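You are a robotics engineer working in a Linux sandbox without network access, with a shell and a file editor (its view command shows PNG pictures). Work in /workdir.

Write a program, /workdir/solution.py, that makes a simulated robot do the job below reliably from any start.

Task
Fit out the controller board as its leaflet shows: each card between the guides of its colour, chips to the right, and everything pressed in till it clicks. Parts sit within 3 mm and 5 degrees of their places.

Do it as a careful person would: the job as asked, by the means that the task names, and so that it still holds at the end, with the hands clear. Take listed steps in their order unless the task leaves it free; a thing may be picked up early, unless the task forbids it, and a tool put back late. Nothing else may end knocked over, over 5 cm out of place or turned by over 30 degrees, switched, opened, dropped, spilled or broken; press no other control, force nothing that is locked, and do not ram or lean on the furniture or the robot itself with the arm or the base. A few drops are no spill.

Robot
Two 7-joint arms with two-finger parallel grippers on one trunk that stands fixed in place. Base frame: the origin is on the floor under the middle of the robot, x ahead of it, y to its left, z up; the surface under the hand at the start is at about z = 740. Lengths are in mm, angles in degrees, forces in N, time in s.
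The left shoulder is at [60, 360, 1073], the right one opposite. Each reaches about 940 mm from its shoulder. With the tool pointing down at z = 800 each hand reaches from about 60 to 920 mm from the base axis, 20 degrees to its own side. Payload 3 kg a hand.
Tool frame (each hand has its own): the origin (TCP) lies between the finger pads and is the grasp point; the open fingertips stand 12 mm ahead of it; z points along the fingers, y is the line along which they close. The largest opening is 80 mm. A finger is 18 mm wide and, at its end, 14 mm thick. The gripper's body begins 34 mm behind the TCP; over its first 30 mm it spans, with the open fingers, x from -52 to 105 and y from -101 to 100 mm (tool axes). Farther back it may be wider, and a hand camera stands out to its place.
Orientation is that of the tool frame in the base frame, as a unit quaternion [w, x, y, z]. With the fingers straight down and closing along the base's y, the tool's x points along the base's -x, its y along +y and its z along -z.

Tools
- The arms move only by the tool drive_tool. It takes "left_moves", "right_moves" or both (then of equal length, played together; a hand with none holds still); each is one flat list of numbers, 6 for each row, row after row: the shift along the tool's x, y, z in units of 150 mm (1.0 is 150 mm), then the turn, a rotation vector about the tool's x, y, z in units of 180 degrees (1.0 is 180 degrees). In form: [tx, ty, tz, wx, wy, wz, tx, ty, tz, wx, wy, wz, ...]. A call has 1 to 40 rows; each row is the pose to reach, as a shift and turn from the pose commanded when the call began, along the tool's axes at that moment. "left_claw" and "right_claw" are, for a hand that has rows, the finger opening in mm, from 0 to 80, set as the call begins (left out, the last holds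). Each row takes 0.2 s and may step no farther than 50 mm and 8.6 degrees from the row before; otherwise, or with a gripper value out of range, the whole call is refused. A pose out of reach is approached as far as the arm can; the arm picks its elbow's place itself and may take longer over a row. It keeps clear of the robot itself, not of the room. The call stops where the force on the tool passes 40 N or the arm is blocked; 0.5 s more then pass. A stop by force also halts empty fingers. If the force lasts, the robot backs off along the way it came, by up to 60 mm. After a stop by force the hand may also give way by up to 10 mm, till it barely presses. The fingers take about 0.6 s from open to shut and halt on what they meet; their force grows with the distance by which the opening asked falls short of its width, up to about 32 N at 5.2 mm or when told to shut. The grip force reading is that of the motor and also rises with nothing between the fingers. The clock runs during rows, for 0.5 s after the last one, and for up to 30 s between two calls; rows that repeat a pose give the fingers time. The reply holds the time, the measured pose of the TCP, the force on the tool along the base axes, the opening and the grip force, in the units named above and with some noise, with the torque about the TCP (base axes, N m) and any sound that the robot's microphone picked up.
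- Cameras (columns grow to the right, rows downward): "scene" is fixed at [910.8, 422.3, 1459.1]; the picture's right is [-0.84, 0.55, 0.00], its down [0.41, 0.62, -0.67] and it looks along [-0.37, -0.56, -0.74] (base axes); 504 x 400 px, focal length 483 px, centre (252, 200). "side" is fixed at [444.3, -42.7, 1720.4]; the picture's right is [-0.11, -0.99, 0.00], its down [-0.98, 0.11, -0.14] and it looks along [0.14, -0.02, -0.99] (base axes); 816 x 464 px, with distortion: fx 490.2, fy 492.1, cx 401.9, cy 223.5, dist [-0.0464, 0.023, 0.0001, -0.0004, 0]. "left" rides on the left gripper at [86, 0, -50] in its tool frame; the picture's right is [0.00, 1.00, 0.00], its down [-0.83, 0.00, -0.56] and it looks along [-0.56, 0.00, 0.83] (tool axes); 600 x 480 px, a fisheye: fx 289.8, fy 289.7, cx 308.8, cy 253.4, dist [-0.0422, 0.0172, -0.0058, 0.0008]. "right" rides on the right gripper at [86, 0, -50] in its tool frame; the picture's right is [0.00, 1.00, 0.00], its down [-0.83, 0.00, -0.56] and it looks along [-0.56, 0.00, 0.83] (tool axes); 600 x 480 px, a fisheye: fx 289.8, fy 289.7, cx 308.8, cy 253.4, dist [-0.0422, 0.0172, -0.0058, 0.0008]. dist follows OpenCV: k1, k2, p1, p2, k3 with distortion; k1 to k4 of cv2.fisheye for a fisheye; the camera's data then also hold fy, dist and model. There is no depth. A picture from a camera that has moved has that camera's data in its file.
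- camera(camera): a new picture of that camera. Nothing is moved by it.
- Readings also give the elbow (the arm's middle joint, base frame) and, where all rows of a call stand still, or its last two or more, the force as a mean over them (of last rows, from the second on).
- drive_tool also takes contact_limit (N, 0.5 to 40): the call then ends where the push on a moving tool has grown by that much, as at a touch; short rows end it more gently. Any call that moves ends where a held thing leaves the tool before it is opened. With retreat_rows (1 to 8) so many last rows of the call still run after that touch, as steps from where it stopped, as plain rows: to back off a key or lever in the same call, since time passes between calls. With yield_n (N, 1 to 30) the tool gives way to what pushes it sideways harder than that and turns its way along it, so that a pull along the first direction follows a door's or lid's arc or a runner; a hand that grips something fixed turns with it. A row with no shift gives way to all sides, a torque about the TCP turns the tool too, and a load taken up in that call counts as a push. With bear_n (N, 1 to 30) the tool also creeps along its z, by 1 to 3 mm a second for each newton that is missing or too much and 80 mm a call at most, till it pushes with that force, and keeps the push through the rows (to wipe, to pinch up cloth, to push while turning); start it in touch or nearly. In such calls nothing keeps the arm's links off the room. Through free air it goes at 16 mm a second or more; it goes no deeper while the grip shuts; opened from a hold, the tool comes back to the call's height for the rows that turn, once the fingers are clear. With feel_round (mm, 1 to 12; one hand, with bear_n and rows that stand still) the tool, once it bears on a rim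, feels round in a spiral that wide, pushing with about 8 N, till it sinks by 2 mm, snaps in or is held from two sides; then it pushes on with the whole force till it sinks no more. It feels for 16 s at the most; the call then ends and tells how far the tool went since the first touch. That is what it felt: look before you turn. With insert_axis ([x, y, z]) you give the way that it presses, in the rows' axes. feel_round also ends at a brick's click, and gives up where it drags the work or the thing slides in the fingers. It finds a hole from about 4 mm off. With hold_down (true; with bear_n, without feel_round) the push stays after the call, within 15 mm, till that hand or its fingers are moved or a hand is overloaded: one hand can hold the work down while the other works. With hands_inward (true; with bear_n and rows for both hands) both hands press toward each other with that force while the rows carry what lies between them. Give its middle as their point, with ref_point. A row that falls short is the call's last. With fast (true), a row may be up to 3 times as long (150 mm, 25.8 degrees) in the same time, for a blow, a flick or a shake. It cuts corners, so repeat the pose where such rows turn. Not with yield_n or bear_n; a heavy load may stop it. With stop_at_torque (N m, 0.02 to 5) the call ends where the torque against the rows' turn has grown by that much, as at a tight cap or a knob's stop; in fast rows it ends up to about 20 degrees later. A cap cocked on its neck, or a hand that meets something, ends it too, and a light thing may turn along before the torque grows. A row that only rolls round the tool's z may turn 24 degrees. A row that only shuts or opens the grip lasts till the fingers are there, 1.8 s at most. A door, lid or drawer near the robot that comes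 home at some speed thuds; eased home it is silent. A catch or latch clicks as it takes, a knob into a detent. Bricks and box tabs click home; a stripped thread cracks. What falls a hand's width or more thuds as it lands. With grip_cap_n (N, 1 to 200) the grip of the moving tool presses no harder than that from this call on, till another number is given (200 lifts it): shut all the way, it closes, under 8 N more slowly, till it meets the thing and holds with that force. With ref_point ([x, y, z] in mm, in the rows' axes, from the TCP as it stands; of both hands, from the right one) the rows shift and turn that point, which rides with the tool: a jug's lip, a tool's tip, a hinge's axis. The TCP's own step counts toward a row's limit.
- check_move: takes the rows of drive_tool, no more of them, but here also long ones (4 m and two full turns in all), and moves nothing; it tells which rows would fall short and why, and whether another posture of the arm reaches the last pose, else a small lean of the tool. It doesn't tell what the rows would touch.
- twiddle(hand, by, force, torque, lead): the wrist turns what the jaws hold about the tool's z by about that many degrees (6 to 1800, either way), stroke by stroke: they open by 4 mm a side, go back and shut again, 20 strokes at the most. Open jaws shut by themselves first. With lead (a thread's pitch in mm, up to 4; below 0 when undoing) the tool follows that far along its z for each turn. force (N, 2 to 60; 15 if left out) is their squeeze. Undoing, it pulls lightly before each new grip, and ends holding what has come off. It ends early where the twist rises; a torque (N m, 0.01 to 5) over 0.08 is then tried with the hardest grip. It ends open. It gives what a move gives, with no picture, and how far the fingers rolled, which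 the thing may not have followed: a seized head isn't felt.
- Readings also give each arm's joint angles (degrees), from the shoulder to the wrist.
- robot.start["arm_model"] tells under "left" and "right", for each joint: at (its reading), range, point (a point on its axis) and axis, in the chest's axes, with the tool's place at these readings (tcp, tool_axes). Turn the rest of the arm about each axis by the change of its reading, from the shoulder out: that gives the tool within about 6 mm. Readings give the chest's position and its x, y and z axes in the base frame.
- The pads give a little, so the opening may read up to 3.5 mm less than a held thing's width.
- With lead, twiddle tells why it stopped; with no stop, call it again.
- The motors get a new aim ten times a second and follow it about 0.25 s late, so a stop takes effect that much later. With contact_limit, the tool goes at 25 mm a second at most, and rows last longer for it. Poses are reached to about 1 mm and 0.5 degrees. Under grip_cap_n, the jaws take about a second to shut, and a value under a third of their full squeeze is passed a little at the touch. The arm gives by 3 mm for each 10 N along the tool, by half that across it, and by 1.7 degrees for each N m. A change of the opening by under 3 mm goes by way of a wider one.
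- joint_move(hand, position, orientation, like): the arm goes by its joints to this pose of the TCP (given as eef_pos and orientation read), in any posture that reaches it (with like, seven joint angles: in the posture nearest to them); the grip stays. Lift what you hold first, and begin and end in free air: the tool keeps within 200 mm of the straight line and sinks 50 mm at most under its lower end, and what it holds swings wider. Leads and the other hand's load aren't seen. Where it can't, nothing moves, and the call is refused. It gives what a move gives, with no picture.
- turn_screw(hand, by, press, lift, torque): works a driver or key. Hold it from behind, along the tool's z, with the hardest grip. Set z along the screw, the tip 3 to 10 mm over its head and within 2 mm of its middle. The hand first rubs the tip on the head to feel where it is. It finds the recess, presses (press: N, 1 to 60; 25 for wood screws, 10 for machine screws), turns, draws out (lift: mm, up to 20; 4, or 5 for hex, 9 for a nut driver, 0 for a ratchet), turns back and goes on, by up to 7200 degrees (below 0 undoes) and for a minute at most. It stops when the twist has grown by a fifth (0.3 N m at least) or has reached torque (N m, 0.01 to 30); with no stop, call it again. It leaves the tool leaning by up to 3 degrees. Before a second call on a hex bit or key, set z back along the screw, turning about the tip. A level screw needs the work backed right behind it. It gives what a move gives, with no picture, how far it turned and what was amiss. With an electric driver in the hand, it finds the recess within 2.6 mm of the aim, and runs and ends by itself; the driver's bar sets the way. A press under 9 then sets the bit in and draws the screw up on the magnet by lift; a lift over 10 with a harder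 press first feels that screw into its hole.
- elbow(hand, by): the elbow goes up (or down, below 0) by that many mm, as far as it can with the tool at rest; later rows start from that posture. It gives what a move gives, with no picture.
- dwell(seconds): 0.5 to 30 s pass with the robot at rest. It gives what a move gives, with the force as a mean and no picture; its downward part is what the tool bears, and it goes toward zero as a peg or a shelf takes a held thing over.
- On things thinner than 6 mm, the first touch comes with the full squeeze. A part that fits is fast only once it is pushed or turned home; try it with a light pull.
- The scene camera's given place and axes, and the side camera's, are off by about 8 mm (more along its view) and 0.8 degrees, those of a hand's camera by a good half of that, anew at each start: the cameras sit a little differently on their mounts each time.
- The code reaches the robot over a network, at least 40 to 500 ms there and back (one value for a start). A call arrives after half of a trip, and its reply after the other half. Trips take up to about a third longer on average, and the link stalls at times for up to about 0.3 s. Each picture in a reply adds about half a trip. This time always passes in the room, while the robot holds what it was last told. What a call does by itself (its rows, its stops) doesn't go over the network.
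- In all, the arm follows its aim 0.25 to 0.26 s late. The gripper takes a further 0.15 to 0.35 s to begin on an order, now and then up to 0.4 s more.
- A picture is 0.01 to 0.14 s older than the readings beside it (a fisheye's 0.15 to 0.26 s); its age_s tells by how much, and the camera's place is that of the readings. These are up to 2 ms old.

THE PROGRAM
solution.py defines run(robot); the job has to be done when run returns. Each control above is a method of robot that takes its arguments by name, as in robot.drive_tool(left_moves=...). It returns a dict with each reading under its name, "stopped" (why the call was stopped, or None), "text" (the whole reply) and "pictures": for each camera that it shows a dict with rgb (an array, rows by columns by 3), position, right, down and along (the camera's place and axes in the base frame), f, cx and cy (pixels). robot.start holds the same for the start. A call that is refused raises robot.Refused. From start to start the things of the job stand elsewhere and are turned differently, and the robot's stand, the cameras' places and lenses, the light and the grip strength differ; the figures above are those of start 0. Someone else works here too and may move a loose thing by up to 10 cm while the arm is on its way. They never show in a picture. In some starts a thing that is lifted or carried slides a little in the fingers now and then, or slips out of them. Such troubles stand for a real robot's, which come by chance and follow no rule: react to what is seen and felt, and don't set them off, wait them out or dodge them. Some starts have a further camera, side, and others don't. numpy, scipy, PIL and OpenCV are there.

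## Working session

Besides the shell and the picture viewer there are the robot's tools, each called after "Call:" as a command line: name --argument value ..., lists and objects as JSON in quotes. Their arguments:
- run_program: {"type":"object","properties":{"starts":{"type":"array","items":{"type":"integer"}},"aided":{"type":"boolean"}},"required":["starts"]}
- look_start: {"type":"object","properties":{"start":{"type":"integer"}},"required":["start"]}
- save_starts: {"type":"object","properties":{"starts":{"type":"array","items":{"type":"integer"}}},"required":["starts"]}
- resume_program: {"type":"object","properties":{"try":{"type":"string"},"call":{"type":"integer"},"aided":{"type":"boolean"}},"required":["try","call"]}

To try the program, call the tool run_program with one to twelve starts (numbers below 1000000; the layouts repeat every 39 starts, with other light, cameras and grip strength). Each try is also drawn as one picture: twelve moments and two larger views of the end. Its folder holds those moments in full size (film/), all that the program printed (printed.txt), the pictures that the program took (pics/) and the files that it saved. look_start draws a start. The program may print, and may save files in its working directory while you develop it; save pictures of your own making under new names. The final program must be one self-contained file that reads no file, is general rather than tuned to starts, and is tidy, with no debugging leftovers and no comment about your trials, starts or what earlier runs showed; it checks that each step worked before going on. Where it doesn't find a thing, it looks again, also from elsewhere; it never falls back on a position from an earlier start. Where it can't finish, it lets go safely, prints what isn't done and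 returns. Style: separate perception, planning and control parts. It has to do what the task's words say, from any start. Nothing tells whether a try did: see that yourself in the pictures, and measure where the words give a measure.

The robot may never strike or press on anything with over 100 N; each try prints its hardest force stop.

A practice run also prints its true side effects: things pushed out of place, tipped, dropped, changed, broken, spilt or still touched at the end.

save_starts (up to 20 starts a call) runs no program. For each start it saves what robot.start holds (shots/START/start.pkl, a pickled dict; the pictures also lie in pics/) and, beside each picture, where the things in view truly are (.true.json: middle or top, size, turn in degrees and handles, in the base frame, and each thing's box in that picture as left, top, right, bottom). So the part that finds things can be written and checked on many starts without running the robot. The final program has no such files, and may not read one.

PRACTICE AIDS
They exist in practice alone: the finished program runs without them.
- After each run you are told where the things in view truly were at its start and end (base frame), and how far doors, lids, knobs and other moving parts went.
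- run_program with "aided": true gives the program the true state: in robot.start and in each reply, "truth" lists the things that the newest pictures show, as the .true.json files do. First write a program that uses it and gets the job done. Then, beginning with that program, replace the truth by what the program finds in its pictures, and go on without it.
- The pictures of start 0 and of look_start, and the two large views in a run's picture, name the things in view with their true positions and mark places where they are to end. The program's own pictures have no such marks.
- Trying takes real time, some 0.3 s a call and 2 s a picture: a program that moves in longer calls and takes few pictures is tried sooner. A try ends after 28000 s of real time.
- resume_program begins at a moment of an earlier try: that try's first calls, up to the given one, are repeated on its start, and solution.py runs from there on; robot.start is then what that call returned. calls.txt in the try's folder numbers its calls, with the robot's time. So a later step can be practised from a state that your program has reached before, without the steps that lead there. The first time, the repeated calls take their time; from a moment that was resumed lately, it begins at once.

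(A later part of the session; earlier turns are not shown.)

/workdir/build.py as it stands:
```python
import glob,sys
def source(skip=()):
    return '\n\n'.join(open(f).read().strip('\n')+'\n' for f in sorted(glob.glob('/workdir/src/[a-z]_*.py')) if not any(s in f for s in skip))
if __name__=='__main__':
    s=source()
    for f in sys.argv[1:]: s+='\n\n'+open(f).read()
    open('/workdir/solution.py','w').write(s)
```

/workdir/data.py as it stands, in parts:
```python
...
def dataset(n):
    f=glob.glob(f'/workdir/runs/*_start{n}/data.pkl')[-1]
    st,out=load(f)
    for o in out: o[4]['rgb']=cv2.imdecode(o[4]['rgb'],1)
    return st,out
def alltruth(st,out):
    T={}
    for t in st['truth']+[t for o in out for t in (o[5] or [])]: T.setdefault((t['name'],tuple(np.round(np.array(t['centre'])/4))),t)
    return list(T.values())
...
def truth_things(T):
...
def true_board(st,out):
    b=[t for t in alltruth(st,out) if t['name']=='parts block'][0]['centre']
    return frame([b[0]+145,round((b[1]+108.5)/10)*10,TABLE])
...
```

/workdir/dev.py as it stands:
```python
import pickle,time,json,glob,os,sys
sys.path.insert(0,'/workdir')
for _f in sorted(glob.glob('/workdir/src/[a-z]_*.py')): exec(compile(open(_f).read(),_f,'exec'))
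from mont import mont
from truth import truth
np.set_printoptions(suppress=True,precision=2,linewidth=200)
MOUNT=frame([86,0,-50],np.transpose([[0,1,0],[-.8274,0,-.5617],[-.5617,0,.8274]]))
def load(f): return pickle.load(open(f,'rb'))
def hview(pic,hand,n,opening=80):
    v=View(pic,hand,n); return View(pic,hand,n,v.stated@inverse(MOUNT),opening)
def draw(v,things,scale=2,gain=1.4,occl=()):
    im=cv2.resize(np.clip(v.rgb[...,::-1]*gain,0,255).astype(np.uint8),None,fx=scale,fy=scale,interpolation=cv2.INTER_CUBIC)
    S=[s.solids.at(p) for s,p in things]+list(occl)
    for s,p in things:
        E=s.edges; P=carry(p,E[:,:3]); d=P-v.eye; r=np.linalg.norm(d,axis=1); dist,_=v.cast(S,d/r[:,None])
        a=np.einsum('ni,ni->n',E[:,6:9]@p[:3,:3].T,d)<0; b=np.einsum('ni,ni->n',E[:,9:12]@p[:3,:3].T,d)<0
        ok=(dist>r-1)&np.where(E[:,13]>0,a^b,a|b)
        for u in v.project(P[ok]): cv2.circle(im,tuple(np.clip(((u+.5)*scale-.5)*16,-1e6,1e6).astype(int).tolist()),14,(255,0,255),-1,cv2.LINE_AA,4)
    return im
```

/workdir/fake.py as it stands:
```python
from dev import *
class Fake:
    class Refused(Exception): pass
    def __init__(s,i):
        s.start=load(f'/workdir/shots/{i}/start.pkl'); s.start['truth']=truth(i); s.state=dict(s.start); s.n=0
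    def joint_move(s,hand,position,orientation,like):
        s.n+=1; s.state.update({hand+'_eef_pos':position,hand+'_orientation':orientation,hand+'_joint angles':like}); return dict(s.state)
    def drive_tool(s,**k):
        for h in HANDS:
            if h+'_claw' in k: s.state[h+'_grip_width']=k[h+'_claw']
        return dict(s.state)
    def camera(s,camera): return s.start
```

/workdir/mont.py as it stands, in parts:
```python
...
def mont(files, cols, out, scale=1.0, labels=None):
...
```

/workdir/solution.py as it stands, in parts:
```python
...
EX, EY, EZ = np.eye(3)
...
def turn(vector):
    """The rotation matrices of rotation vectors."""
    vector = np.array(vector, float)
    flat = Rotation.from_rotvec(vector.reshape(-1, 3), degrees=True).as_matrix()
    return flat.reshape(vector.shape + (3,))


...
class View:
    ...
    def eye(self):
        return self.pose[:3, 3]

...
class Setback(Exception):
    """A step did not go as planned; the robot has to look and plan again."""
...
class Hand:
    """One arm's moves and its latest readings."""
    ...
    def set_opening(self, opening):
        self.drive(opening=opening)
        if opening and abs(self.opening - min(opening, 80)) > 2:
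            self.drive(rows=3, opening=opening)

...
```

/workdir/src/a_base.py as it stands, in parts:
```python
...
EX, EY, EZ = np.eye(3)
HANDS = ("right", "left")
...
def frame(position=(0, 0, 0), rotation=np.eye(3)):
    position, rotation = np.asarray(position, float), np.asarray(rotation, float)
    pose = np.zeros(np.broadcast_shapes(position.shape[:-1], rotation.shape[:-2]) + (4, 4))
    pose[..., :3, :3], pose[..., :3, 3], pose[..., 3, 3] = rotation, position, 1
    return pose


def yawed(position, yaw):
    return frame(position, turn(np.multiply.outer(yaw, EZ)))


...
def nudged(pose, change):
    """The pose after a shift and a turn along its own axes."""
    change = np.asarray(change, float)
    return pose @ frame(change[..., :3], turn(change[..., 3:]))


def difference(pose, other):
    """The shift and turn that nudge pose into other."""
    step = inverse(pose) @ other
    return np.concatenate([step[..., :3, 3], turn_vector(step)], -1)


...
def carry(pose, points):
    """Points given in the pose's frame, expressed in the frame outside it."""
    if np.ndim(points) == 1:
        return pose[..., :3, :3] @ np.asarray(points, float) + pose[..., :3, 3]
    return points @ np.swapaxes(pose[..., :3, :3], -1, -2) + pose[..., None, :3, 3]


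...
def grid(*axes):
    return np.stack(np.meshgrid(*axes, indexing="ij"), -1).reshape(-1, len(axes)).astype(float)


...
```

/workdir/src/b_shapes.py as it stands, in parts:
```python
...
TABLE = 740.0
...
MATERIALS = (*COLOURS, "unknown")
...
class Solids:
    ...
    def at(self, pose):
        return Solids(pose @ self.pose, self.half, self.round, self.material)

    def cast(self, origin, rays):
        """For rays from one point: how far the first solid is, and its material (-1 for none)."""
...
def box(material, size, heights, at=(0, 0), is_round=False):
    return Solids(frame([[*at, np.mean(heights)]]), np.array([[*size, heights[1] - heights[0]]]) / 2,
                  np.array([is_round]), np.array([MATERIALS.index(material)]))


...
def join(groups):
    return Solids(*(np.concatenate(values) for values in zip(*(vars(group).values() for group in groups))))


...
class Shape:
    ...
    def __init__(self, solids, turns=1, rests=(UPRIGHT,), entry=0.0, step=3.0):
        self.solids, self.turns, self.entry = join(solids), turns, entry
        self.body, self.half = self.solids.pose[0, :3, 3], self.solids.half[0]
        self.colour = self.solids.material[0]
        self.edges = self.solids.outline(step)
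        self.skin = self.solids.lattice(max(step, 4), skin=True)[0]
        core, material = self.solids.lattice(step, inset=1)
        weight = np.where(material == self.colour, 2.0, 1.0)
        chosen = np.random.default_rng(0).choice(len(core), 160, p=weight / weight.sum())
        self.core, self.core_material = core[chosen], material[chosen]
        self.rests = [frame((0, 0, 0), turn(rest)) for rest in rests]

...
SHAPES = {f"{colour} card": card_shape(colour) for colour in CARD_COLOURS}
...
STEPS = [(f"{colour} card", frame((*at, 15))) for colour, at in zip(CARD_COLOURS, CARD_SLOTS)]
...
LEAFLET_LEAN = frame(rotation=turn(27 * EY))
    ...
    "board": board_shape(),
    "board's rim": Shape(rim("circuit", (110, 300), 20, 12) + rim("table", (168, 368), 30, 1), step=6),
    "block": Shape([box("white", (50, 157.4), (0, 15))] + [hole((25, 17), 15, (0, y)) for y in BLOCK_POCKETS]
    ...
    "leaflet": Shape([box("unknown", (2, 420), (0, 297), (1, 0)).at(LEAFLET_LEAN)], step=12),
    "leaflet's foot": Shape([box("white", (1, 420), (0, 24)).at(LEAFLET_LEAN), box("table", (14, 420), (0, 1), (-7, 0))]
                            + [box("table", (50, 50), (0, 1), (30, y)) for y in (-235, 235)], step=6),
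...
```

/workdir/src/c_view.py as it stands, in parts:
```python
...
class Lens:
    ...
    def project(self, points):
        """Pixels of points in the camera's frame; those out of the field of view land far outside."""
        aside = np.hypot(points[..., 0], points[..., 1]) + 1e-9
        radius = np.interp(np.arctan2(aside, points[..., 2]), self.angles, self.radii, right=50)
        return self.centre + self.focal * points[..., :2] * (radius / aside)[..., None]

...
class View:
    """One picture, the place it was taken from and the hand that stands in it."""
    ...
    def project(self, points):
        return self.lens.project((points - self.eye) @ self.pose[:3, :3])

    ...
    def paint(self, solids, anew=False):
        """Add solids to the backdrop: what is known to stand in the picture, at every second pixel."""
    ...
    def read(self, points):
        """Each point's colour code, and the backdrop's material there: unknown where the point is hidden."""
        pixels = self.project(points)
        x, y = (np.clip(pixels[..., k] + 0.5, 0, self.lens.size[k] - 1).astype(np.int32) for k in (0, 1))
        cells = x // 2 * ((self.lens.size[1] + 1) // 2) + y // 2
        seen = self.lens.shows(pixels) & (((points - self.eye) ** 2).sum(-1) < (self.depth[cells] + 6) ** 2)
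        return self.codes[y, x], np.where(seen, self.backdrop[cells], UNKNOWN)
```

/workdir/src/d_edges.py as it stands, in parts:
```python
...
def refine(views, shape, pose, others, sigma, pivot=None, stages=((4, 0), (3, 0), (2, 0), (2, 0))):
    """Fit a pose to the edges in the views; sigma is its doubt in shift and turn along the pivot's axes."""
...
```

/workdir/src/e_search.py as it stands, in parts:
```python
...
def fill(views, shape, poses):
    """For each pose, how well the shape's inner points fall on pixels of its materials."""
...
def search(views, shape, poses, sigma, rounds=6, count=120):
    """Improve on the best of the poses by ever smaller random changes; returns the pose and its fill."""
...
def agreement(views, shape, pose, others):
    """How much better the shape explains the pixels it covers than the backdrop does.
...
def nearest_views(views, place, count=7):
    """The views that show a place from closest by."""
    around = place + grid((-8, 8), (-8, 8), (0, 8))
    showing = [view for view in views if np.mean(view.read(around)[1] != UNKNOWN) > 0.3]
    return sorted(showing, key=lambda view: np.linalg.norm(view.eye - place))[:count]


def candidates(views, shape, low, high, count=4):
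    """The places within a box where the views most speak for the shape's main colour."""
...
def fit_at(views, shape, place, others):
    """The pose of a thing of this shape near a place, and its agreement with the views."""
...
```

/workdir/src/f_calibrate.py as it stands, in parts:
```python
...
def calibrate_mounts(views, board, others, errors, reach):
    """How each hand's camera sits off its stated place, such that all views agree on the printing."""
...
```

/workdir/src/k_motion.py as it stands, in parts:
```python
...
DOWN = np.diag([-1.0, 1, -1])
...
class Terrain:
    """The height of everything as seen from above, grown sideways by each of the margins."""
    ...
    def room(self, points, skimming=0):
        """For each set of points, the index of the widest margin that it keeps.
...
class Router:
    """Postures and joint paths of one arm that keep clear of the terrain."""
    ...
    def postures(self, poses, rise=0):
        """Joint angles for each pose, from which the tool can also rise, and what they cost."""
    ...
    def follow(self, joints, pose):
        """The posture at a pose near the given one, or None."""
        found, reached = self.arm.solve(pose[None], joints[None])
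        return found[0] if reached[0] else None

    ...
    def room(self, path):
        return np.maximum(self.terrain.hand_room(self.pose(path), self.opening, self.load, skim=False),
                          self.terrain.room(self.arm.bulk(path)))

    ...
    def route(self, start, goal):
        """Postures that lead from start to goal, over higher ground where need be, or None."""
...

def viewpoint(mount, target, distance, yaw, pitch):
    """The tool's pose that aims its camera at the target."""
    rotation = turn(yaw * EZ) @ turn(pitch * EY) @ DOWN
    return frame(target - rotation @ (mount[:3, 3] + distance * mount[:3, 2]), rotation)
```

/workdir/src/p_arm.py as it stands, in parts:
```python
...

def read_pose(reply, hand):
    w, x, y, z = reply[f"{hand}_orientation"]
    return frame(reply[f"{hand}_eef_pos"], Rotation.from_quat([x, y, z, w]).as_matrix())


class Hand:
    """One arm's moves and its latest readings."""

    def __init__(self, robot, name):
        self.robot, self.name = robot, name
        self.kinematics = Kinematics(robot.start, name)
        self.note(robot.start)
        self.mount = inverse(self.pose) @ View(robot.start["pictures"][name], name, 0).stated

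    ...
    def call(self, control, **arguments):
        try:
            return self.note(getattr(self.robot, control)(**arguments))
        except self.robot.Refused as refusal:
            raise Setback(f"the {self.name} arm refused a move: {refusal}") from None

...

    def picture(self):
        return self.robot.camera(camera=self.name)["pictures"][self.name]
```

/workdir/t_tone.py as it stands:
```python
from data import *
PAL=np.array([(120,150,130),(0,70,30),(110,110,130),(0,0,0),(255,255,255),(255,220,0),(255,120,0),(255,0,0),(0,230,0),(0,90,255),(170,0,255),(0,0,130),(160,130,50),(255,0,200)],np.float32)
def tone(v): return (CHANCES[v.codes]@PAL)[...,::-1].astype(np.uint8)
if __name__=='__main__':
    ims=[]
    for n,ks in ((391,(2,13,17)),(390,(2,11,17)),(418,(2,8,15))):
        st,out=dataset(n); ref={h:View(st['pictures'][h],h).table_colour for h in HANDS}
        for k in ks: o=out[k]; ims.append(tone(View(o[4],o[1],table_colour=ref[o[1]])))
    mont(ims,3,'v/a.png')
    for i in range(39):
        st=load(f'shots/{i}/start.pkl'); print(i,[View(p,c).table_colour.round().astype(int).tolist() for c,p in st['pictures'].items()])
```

```bash
cd /workdir; sed -i 's/weight = np.where(material == self.colour, 2.0, 1.0)/weight = np.where(material == self.colour, 3.0, 1.0)/' src/b_shapes.py
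cat > src/g_scene.py <<'EOF'
@dataclass(eq=False)
class Thing:
    """A thing and what is known of it. Its pose is None while it is lost or in a hand."""
    kind: str
    pose: np.ndarray = None
    held: bool = False
    seated: bool = False

    @property
    def shape(self):
        return SHAPES[self.kind]

    @property
    def place(self):
        return carry(self.pose, self.shape.body)


class Scene:
    """All that the robot knows of the bench."""

    def __init__(self, start):
        self.errors = np.zeros((2, 6))
        self.first_views = [View(picture, name, read_pose(start, name) if name in HANDS else None, 80)
                            for name, picture in start["pictures"].items()]
        self.table_colours = {view.camera: view.table_colour for view in self.first_views}
        self.board, self.leaflet, self.block, self.stand = map(Thing, ("board", "leaflet", "block", "stand"))
        self.parts = [Thing(kind) for kind, _ in STEPS]

    def view(self, picture, hand, tool, opening):
        view = View(picture, hand, tool, opening, self.table_colours[hand])
        view.pose = nudged(view.stated, self.errors[HANDS.index(hand)])
        return view

    def loose(self):
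        """The things that may move, those that are easiest to tell apart first."""
        return sorted([self.stand, self.block] + self.parts,
                      key=lambda thing: ("card" not in thing.kind, thing.shape.colour == MATERIALS.index("white"),
                                         thing.kind == "relay"))

    def surroundings(self):
        """The walls of the corner that the bench stands in, and the next workplace on the left."""
        if self.board.pose is None:
            return [box("unknown", (400, 2000), (0, 300), (1050, 0)).at(frame(TABLE * EZ))]
        solids = [box("unknown", (2000, 400), (0, 1300), (0, -745)), box("unknown", (400, 2000), (0, 1300), (520, 0)),
                  box("unknown", (800, 400), (0, 60), (0, 660)),
                  box("unknown", (2, 600), (0, 297), (0, 650)).at(frame(90 * EX) @ LEAFLET_LEAN)]
        if self.leaflet.pose is None:
            solids.append(box("unknown", (2, 700), (0, 297)).at(frame(90 * EX) @ LEAFLET_LEAN))
        return [group.at(frame(self.board.pose[:3, 3])) for group in solids]

    def solids(self, *without):
        things = [self.board, self.leaflet] + self.loose()
        return self.surroundings() + [thing.shape.solids.at(thing.pose) for thing in things
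                                      if thing.pose is not None and thing not in without]

    def guess_board(self, views):
        for view in views:
            view.paint([], anew=True)
        poses = frame(grid(np.arange(500, 1000, 25), np.arange(-300, 300, 25), [TABLE]))
        self.board.pose = search(views, SHAPES["board's rim"], poses, np.array([15, 15, 0, 0, 0, 2]))[0]

    def measure_board(self, views):
        """Calibrate the hands' cameras on the board, and place it and its leaflet; tells whether that worked."""
        for reach in (16, 4):
            self.errors, quality = calibrate_mounts(views, self.board.pose, [], self.errors, reach)
            for view in views:
                view.pose = nudged(view.stated, self.errors[HANDS.index(view.camera)])
                view.paint([], anew=True)
            pose = search(views, SHAPES["board's rim"], self.board.pose[None].repeat(10, 0), ON_TABLE * [8, 8, 0, 0, 0, .5])[0]
            self.board.pose = refine(views, self.board.shape, pose, [], 5 * ON_TABLE, stages=((4, 4), (3, 0), (2, 0)))
        for view in views:
            view.paint([self.board.shape.solids.at(self.board.pose)])
        poses = self.board.pose @ frame(grid(np.arange(85, 160, 8), np.arange(-150, 200, 20), [0]))
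        self.leaflet.pose = search(views, SHAPES["leaflet's foot"], poses, np.array([4, 12, 0, 0, 0, 1.5]))[0]
        gain = agreement(views, self.board.shape, self.board.pose, self.surroundings())[0]
        self.dbg = (quality, gain)
        return quality > 0.4 and gain > 0.3

    def seek(self, views, low=(-480, -540), high=(270, 440)):
        """Find lost things in the views, between two corners that are given from the board's middle."""
        for view in views:
            view.paint(self.solids(), anew=True)
        low, high = ([*(self.board.pose[:2, 3] + corner), TABLE + z] for corner, z in ((low, 4), (high, 86)))
        for thing in self.loose():
            if thing.pose is None and not thing.held:
                thing.pose = self.find(views, thing, low, high)
                for view in views if thing.pose is not None else ():
                    view.paint([thing.shape.solids.at(thing.pose)])

    def find(self, views, thing, low, high):
        for place in candidates(views, thing.shape, low, high):
            pose, gain = fit_at(views, thing.shape, place, self.solids())
            thing.dbg = gain
            if gain > 0.35:
                return pose
        return None
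EOF
cat >> src/a_base.py <<'EOF'


def read_pose(reply, hand):
    w, x, y, z = reply[f"{hand}_orientation"]
    return frame(reply[f"{hand}_eef_pos"], Rotation.from_quat([x, y, z, w]).as_matrix())
EOF
python - <<'EOF'
s=open('/workdir/src/p_arm.py').read()
a=s.index('def read_pose'); b=s.index('class Hand')
s=s[:a]+s[b:]
s=s.replace('View(robot.start["pictures"][name], name, 0).stated','View(robot.start["pictures"][name], name).stated')
s=s.replace('''    def picture(self):
''','''    def picture(self):
        self.call("dwell", seconds=0.5)
''')
open('/workdir/src/p_arm.py','w').write(s)
EOF
cat >> data.py <<'EOF'
def pose_err(kind,P,Q):
    s=SHAPES[kind]; d=carry(P,s.body)-carry(Q,s.body)
    if s.turns>2: return d,np.degrees(np.arccos(min(1,P[:3,2]@Q[:3,2])))
    return d,min(np.linalg.norm(difference(P,Q@yawed((0,0,0),a))[3:]) for a in ((0,180) if s.turns==2 else (0,)))
def report(sc,TT,lim=(1.6,3.5)):
    out=[]
    for th in sc.loose():
        if th.pose is None: out.append(f'{th.kind}: LOST'); continue
        E=[pose_err(k,th.pose,P) for k,P in TT if k==th.kind]
        if not E: continue
        d,a=min(E,key=lambda e:np.linalg.norm(e[0]))
        if np.linalg.norm(d)>lim[0] or a>lim[1] or th.dbg<.5: out.append(f'{th.kind}: {d.round(1)} {a:.0f}deg g{th.dbg:.2f}')
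    return '; '.join(out)
EOF
cat > t_scene.py <<'EOF'
from data import *
for n in map(int,sys.argv[1:]):
    st,out=dataset(n); B=true_board(st,out); t=time.time(); sc=Scene(st)
    V=[sc.view(o[4],o[1],o[2],o[3]) for o in out if o[0]=='survey']
    sc.guess_board(sc.first_views+[v for v in V if v.eye[2]>1000]); g=difference(B,sc.board.pose)[[0,1,5]]
    ok=sc.measure_board(V); t1=time.time()
    L=[t for t in alltruth(st,out) if t['name']=='controller leaflet'][0]
    sc.seek(V)
    print(n,ok,np.array(sc.dbg),g,difference(B,sc.board.pose)[[0,1,5]],'leaf',difference(yawed(L['centre'],L['yaw']+90),sc.leaflet.pose)[[0,1,5]],round(t1-t,1),round(time.time()-t1,1))
    print('   ',report(sc,truth_things(alltruth(st,out))),flush=True)
    pickle.dump((sc.errors,[(t.kind,t.pose) for t in [sc.board,sc.leaflet]+sc.loose()]),open(f'tmp/s{n}.pkl','wb'))
EOF
export OMP_NUM_THREADS=1 OPENBLAS_NUM_THREADS=1; python t_scene.py 390 391 393 394 > tmp/o1 2>&1 & python t_scene.py 398 407 411 418 > tmp/o2 2>&1; wait; cat tmp/o1 tmp/o2
```

```text
390 True [0.53 0.58] [ 2.97  0.59 -1.48] [-0.11  0.57  0.12] leaf [-96.37   0.59  -1.06] 6.7 26.5
    red card: [-0.6  1.1 -9.9] 179deg g0.41; yellow card: [ 0.4 -0.2 -1.7] 3deg g0.42; green card: LOST; blue card: LOST; white card: LOST; stand: [  0.2 -21.4  -0. ] 0deg g0.46; memory cell: [ 0.3 -0.7 -2. ] 1deg g0.70; fuse: [-1.   0.8  4.5] 81deg g0.68; orange plug: [ 1.3 -0.7 -2.3] 2deg g0.61; green plug: [-83.5 264.   52.7] 88deg g0.36; relay: [-0.3  0.3 -2.4] 3deg g0.61; relay: [ 0.1  0.2 -2.3] 1deg g0.52
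391 True [0.66 0.55] [-6.24  5.08 -1.62] [ 0.22 -0.2  -0.22] leaf [-95.72   2.01  -1.82] 6.4 29.1
    red card: [  2.4  -0.1 -11. ] 32deg g0.35; yellow card: LOST; green card: LOST; blue card: LOST; white card: LOST; stand: [ 1.3 -0.5 -0. ] 0deg g0.48; fuse: [-0.4  0.2  0.5] 180deg g0.53; fuse: [-2.3  1.5  3.1] 147deg g0.66; green plug: [  4.9   3.6 -10.2] 107deg g0.43; block: [ 0.2 -0.5 -0. ] 180deg g0.76; relay: [  21.5 -141.3   -0. ] 39deg g0.82
393 True [0.56 0.56] [ 3.05 -0.83 -0.96] [0.28 0.42 0.15] leaf [-95.04   3.66  -1.37] 6.4 27.4
    red card: [ -0.4  -2.6 -11.1] 167deg g0.35; yellow card: [0.  0.3 0. ] 1deg g0.40; green card: LOST; blue card: LOST; white card: LOST; stand: [-0.8 -8.1  0. ] 0deg g0.53; fuse: [ 0.6 -0.2  2.9] 74deg g0.81; fuse: [-0.1  1.6  5.6] 153deg g0.59; green plug: [176.1 172.9  56.1] 99deg g0.38; relay: [271.9  78.8 -17. ] 91deg g0.71
394 True [0.62 0.62] [-1.61 -0.09 -0.58] [0.27 0.86 0.11] leaf [-96.05   2.16  -1.22] 6.3 27.2
    red card: [-0.4 -1.2 -9.2] 174deg g0.39; yellow card: [-0.8  0.2 -1.4] 2deg g0.38; green card: [ 355.4 -302.3  -60.5] 177deg g0.38; blue card: LOST; white card: LOST; stand: [13.9 -9.2  0. ] 4deg g0.49; memory cell: [ 0.6 -0.1 -2.3] 3deg g0.71; fuse: [-0.1  0.1  0.5] 180deg g0.50; fuse: [-0.5  0.  -1. ] 5deg g0.55; green plug: LOST; block: [ 0.7  0.4 -0. ] 180deg g0.70; relay: [-45.6 235.    0. ] 59deg g0.76; relay: [ 1.6  0.2 -0. ] 1deg g0.75
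398 True [0.47 0.57] [-0.41  2.95 -0.61] [-0.08  0.79  0.22] leaf [-94.28  -3.56  -0.76] 6.2 27.1
    red card: [-0.3  0.9 -3.9] 180deg g0.42; yellow card: [-0.3  0.6  0.4] 179deg g0.41; green card: LOST; blue card: LOST; white card: LOST; fuse: [-0.8 -1.2 -1.4] 102deg g0.69; orange plug: [ 0.   0.3 -2.9] 2deg g0.54; green plug: [ 0.6 -0.9 -2.9] 4deg g0.37; block: [0.5 1.3 0. ] 180deg g0.70; relay: [-27.1 118.4   0. ] 74deg g0.67
407 True [0.87 0.6 ] [ 1.62  8.94 -1.17] [-0.24  0.2  -0.  ] leaf [-96.38   0.42  -1.13] 4.9 21.0
    red card: [ 0.2 -1.1 -8.6] 176deg g0.39; yellow card: [ -32.5 -220.6  -82.8] 143deg g0.49; green card: LOST; blue card: [ 0.2 -0.4 -2.2] 3deg g0.37; white card: LOST; stand: [-0.3 -6.9 -0. ] 0deg g0.58; fuse: [ 44.  217.5  77.8] 69deg g0.60; orange plug: [ 0.1  1.1 -8.4] 169deg g0.71; green plug: [  0.1  -0.4 -10.6] 175deg g0.65
411 True [0.73 0.62] [ 4.97  2.31 -1.3 ] [0.6  0.95 0.01] leaf [-95.44   2.62  -1.34] 6.1 28.0
    red card: [ -0.1  -0.4 -12.6] 172deg g0.38; yellow card: LOST; green card: LOST; blue card: LOST; white card: LOST; capacitor: [ 0.8 -0.3 -2. ] 3deg g0.53; fuse: [2.1 2.2 4.5] 94deg g0.61; green plug: [  3.3  -2.3 -12.1] 178deg g0.67; block: [ 0.6  0.3 -0. ] 180deg g0.70; relay: [-50.1 121.6  -1.3] 74deg g0.80
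418 True [0.79 0.63] [-4.18  5.09 -0.45] [-0.08  1.1   0.13] leaf [-96.14   0.44  -1.62] 5.3 23.6
    red card: [-0.8  0.5 -3.6] 179deg g0.42; yellow card: [-0.5  1.1 -0.8] 1deg g0.44; green card: [-3.6  8.2 -9.3] 26deg g0.39; blue card: [ 0.   1.3 -1.4] 1deg g0.36; white card: LOST; stand: [ 0.6  0.3 -0. ] 0deg g0.35; fuse: [-3.1 -3.8 -0.8] 63deg g0.73; fuse: [0.1 3.7 9.2] 120deg g0.47; green plug: [ 1.  -1.4 -9.3] 175deg g0.70
```

```bash
cd /workdir; cat >> data.py <<'EOF'
from t_tone import tone
def crop(v,things,centre,half=32,out=200,occl=(),gain=1.0):
    u=v.project(centre); r=max(8,int(half*v.lens.focal[0]/np.linalg.norm(centre-v.eye))); sc=out/(2*r)
    M=np.array([[sc,0,(r-u[0])*sc],[0,sc,(r-u[1])*sc]])
    im=cv2.warpAffine(np.clip(v.rgb[...,::-1]*130*gain,0,255).astype(np.uint8),M,(out,out),flags=cv2.INTER_CUBIC)
    S=[s.solids.at(p) for s,p in things[:1]]+list(occl)
    for (s,p),col in zip(things,((255,0,255),(0,255,255),(255,255,0))):
        E=s.edges; P=carry(p,E[:,:3]); d=P-v.eye; r=np.linalg.norm(d,axis=1); dist,_=v.cast([s.solids.at(p)]+list(occl),d/r[:,None])
        a=np.einsum('ni,ni->n',E[:,6:9]@p[:3,:3].T,d)<0; b=np.einsum('ni,ni->n',E[:,9:12]@p[:3,:3].T,d)<0
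        for q in v.project(P[(dist>r-1)&np.where(E[:,13]>0,a^b,a|b)]): cv2.circle(im,tuple(np.clip((M@[*q,1])*16,-1e6,1e6).astype(int).tolist()),13,col,-1,cv2.LINE_AA,4)
    return im
def restore(n):
    st,out=dataset(n); sc=Scene(st); sc.errors,P=load(f'tmp/s{n}.pkl'); sc.board.pose,sc.leaflet.pose=P[0][1],P[1][1]
    V=[sc.view(o[4],o[1],o[2],o[3]) for o in out]
    return sc,V,[o[0] for o in out],truth_things(alltruth(st,out))
EOF
sed -i 's/^from data import \*/from dev import */' t_tone.py
cat > t_look.py <<'EOF'
from data import *
sc,V,tags,TT=restore(390)
for v in V: v.paint(sc.solids(),True)
ims=[]
for kind in ('relay','fuse','green plug','orange plug','memory cell','blue card','white card'):
    P=[p for k,p in TT if k==kind][0]; s=SHAPES[kind]; c=carry(P,s.body if 'card' not in kind else [0,0,50])
    N=nearest_views(V,c,8); O=sc.solids()+[SHAPES[k].solids.at(p) for k,p in TT if p is not P]
    Q=refine(N,s,P,O,3*ANY_WAY); print(kind,difference(P,Q),agreement(N,s,P,O),agreement(N,s,Q,O),fill(N,s,np.array([P,Q])))
    row=[crop(v,[(s,P)],c,30 if 'card' not in kind else 55,230,O) for v in N]; ims+=row+[row[0]*0]*(8-len(row))
mont(ims,8,'v/a.png')
EOF
python t_look.py
```

```text
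relay [-0.57 -0.05 -1.87 -0.63  1.07  0.62] (np.float64(0.605356607078369), np.float64(7548.892643405839)) (np.float64(0.6249164110665093), np.float64(7521.81965677049)) [0.83 0.82]
fuse [-1.42 -1.4  -0.51  1.03  0.15  0.44] (np.float64(0.7050359263163187), np.float64(5549.73649153724)) (np.float64(0.7932968889088209), np.float64(5280.32056594409)) [0.87 0.9 ]
green plug [ 0.25  1.43 -2.08  0.27 -0.54  0.25] (np.float64(0.48471372909392174), np.float64(5300.390818745379)) (np.float64(0.5749749906883598), np.float64(5183.998120471689)) [0.7  0.72]
orange plug [ 0.87  1.42 -1.85  1.47 -2.11 -0.34] (np.float64(0.6121678919952666), np.float64(3904.3388273690375)) (np.float64(0.6718121823204618), np.float64(3746.097357655648)) [0.82 0.83]
memory cell [ 0.69 -0.92  0.21 -1.57  0.77 -0.52] (np.float64(0.6796749992108084), np.float64(4046.904794476465)) (np.float64(0.6937442139352883), np.float64(4060.9073171112846)) [0.8 0.8]
blue card [ 0.65  1.04 -1.37  0.63 -0.15 -0.18] (np.float64(0.4059202331679424), np.float64(8138.746211965508)) (np.float64(0.4298785326996837), np.float64(8086.103710102089)) [0.57 0.57]
white card [ 0.02 -0.01 -1.04 -0.04 -0.05  0.28] (np.float64(0.59909483192226), np.float64(8291.057683990448)) (np.float64(0.6082553864061478), np.float64(8123.9851653915775)) [0.75 0.75]
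```

View /workdir/v/a.png

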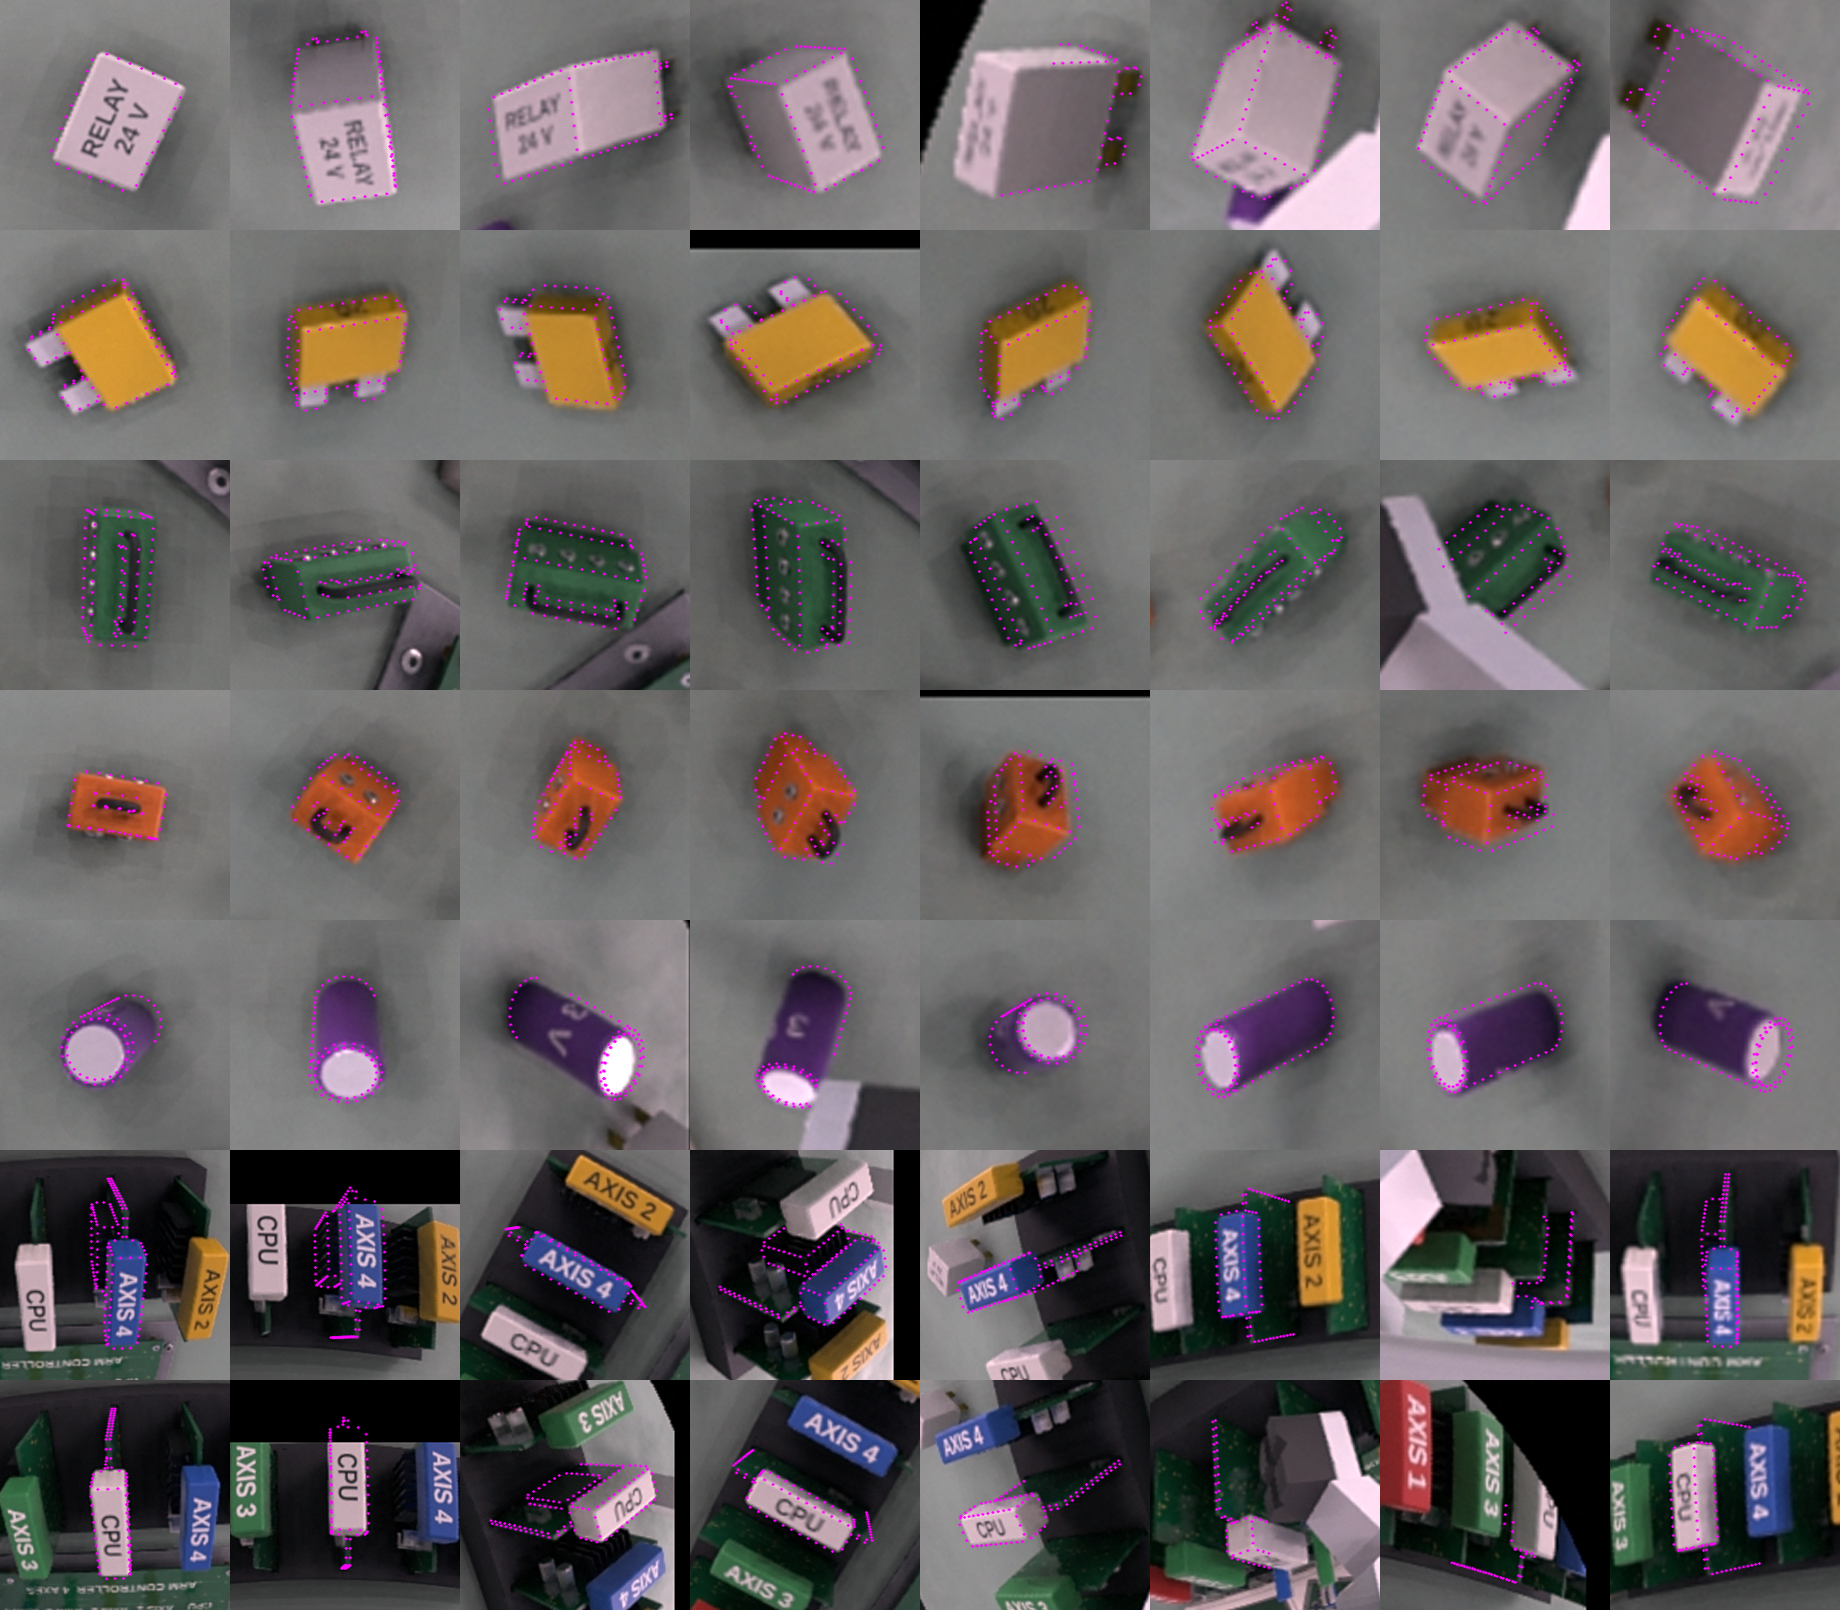

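```bash
cd /workdir; python - <<'EOF'
s=open('src/k_motion.py').read()
a=s.index('def viewpoint')
s=s[:a]+'''def viewpoints(mount, target, distance, yaw, pitch):
    """Poses of the tool that aim its camera at the target, from the one asked for to easier ones."""
    poses = []
    for farther, lean, share in ((0, 0, 1), (25, 0, 1), (0, 15, 1), (30, 15, 1), (30, 25, 1), (30, 25, 0.7), (70, 30, 0.5)):
        rotation = turn(-lean * EY) @ turn(share * yaw * EZ) @ turn(pitch * EY) @ DOWN
        poses.append(frame(target - rotation @ (mount[:3, 3] + (distance + farther) * mount[:3, 2]), rotation))
    return np.array(poses)
'''
open('src/k_motion.py','w').write(s)
EOF
cat > src/q_job.py <<'EOF'
# Views as (x, y, distance, yaw, pitch): wide ones in front of the robot, close ones from the board's middle.
WIDE_VIEWS = {"right": ((520, -270, 330, 0, 20), (780, -320, 330, 0, 10)),
              "left": ((520, 120, 330, 0, 20), (760, 200, 330, 0, 15))}
CLOSE_VIEWS = {"right": ((-10, -100, 200, -70, 15), (0, -100, 250, 0, 5), (-150, -110, 260, 60, 25),
                         (0, -100, 200, 100, 20), (10, -80, 190, 170, 34)),
               "left": ((0, 70, 210, 70, 15), (0, 70, 250, 0, 5), (-150, 90, 260, -60, 25),
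                        (0, 70, 210, -100, 20), (10, 70, 200, -170, 34))}
PARKED = {"right": frame((400, -390, 1040), DOWN), "left": frame((400, 450, 1040), DOWN)}


class Explorer:
    """Moves the hands through free air, and looks with their cameras."""

    def __init__(self, robot):
        self.scene = Scene(robot.start)
        self.hands = {name: Hand(robot, name) for name in HANDS}

    def router(self, hand):
        solids = self.scene.solids()
        if any(thing.pose is None and not thing.held for thing in self.scene.loose()):
            solids.append(box("unknown", (900, 1400), (TABLE, TABLE + 90), (700, -100)))
        return Router(hand.kinematics, Terrain(solids), hand.opening)

    def go(self, hand, poses):
        """Take the hand to the first of the poses that it can get to; tells whether there was one."""
        router = self.router(hand)
        for pose, joints, cost in zip(poses, *router.postures(poses)):
            path = router.route(hand.joints, joints) if cost < np.inf and router.room(joints[None])[0] == 0 else None
            if path:
                hand.follow(path, pose)
                return True
        return False

    def park(self, hand):
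        if np.linalg.norm(difference(hand.pose, PARKED[hand.name])) > 10 and not self.go(hand, PARKED[hand.name][None]):
            raise Setback(f"the {hand.name} arm cannot get out of the way")

    def take_turn(self, name):
        """The hand that is to work, once the other one is out of its way."""
        self.park(self.hands[HANDS[1 - HANDS.index(name)]])
        return self.hands[name]

    def view(self, hand):
        picture = hand.picture()
        return self.scene.view(picture, hand.name, hand.pose, hand.opening)

    def look(self, name, stations, origin=(0, 0)):
        hand = self.take_turn(name)
        return [self.view(hand) for x, y, *aim in stations
                if self.go(hand, viewpoints(hand.mount, np.array([x + origin[0], y + origin[1], TABLE + 10]), *aim))]

    def survey(self):
        """Look all over the bench, and find the board and everything on and around it."""
        views = self.look("left", WIDE_VIEWS["left"]) + self.look("right", WIDE_VIEWS["right"])
        self.scene.guess_board(self.scene.first_views + views)
        for name in HANDS:
            views += self.look(name, CLOSE_VIEWS[name], self.scene.board.pose[:2, 3])
        return views
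EOF
cat > collect.py <<'EOF'
import pickle
def run(robot):
    out=[]; tag=['survey']
    def picture(h):
        h.call('dwell',seconds=.5); r=robot.camera(camera=h.name); p=dict(r['pictures'][h.name]); p['rgb']=cv2.imencode('.png',p['rgb'])[1]
        out.append((tag[0],h.name,h.pose,h.opening,p,r.get('truth'))); return r['pictures'][h.name]
    Hand.picture=picture
    E=Explorer(robot); E.survey(); tag[0]='hover'
    rng=np.random.default_rng(int(abs(robot.start['left_eef_pos'][0]*10)))
    for n in ('left','right'):
        h=E.take_turn(n); h.set_opening(40)
        for t in robot.start['truth']:
            c=np.array(t['centre'])
            if any(k in t['name'] for k in ('relay','fuse','plug','capacitor','cell','white c')) and (n=='left')==(c[1]>60 or 'card' in t['name']) and rng.random()<.6:
                if E.go(h,np.array([frame([*c[:2],max(t['foot_top_z'][1]+70,856)+10*k],turn([0,-5*k,0])@turn([0,0,rng.uniform(-90,90)])@DOWN) for k in range(6)])): E.view(h)
    pickle.dump((dict(robot.start),out),open('data.pkl','wb'))
EOF
sed -i 's/    def camera(s,camera)/    def dwell(s,seconds): return dict(s.state)\n    def camera(s,camera)/; s/s.state=dict(s.start)/s.state=dict(s.start,stopped=None)/' fake.py
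python build.py collect.py; cd tmp; time python -c "
import sys; sys.path.insert(0,'/workdir')
from fake import *
import solution
def gb(self,v): self.board.pose=B
solution.Scene.guess_board=gb
from data import true_board
for i in (0,17,21,28):
    t=time.time(); F=Fake(i); B=true_board(F.start,[]); solution.run(F); o=load('data.pkl')[1]; print(i,F.n,time.time()-t,[(x[0][0],x[1][0],x[2][:3,3].round().tolist()) for x in o if x[0]=='survey'])
"
```

```text
0 27 2.169602155685425 [('s', 'l', [503.0, 119.0, 994.0]), ('s', 'l', [722.0, 199.0, 991.0]), ('s', 'r', [502.0, -270.0, 993.0]), ('s', 'r', [721.0, -320.0, 986.0]), ('s', 'r', [711.0, -114.0, 868.0]), ('s', 'r', [679.0, -110.0, 910.0]), ('s', 'r', [578.0, -107.0, 924.0]), ('s', 'r', [718.0, -96.0, 867.0]), ('s', 'r', [689.0, -83.0, 875.0]), ('s', 'l', [721.0, 61.0, 878.0]), ('s', 'l', [680.0, 59.0, 911.0]), ('s', 'l', [577.0, 66.0, 925.0]), ('s', 'l', [717.0, 48.0, 877.0]), ('s', 'l', [687.0, 53.0, 860.0])]
17 21 1.5684559345245361 [('s', 'l', [502.0, 119.0, 993.0]), ('s', 'l', [721.0, 199.0, 991.0]), ('s', 'r', [505.0, -270.0, 994.0]), ('s', 'r', [723.0, -320.0, 987.0]), ('s', 'r', [812.0, -116.0, 869.0]), ('s', 'r', [781.0, -110.0, 912.0]), ('s', 'r', [679.0, -105.0, 925.0]), ('s', 'r', [780.0, -101.0, 891.0]), ('s', 'r', [786.0, -82.0, 875.0]), ('s', 'l', [788.0, 60.0, 873.0]), ('s', 'l', [779.0, 59.0, 911.0]), ('s', 'l', [677.0, 67.0, 925.0]), ('s', 'l', [784.0, 49.0, 872.0]), ('s', 'l', [788.0, 53.0, 860.0])]
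21 23 1.9149785041809082 [('s', 'l', [502.0, 120.0, 993.0]), ('s', 'l', [721.0, 200.0, 991.0]), ('s', 'r', [503.0, -270.0, 993.0]), ('s', 'r', [721.0, -320.0, 986.0]), ('s', 'r', [712.0, -215.0, 868.0]), ('s', 'r', [680.0, -210.0, 910.0]), ('s', 'r', [578.0, -206.0, 924.0]), ('s', 'r', [717.0, -195.0, 867.0]), ('s', 'r', [688.0, -183.0, 875.0]), ('s', 'l', [720.0, -39.0, 878.0]), ('s', 'l', [679.0, -39.0, 911.0]), ('s', 'l', [578.0, -32.0, 925.0]), ('s', 'l', [686.0, -52.0, 872.0]), ('s', 'l', [689.0, -48.0, 860.0])]
28 24 2.0205366611480713 [('s', 'l', [502.0, 120.0, 993.0]), ('s', 'l', [721.0, 200.0, 991.0]), ('s', 'r', [502.0, -270.0, 993.0]), ('s', 'r', [720.0, -320.0, 986.0]), ('s', 'r', [812.0, -164.0, 868.0]), ('s', 'r', [779.0, -160.0, 910.0]), ('s', 'r', [677.0, -157.0, 924.0]), ('s', 'r', [817.0, -146.0, 867.0]), ('s', 'r', [789.0, -133.0, 875.0]), ('s', 'l', [788.0, 10.0, 873.0]), ('s', 'l', [739.0, 10.0, 894.0]), ('s', 'l', [677.0, 17.0, 925.0]), ('s', 'l', [785.0, -2.0, 872.0]), ('s', 'l', [788.0, 3.0, 860.0])]
real	0m8.750s
user	0m15.633s
sys	0m0.243s
```

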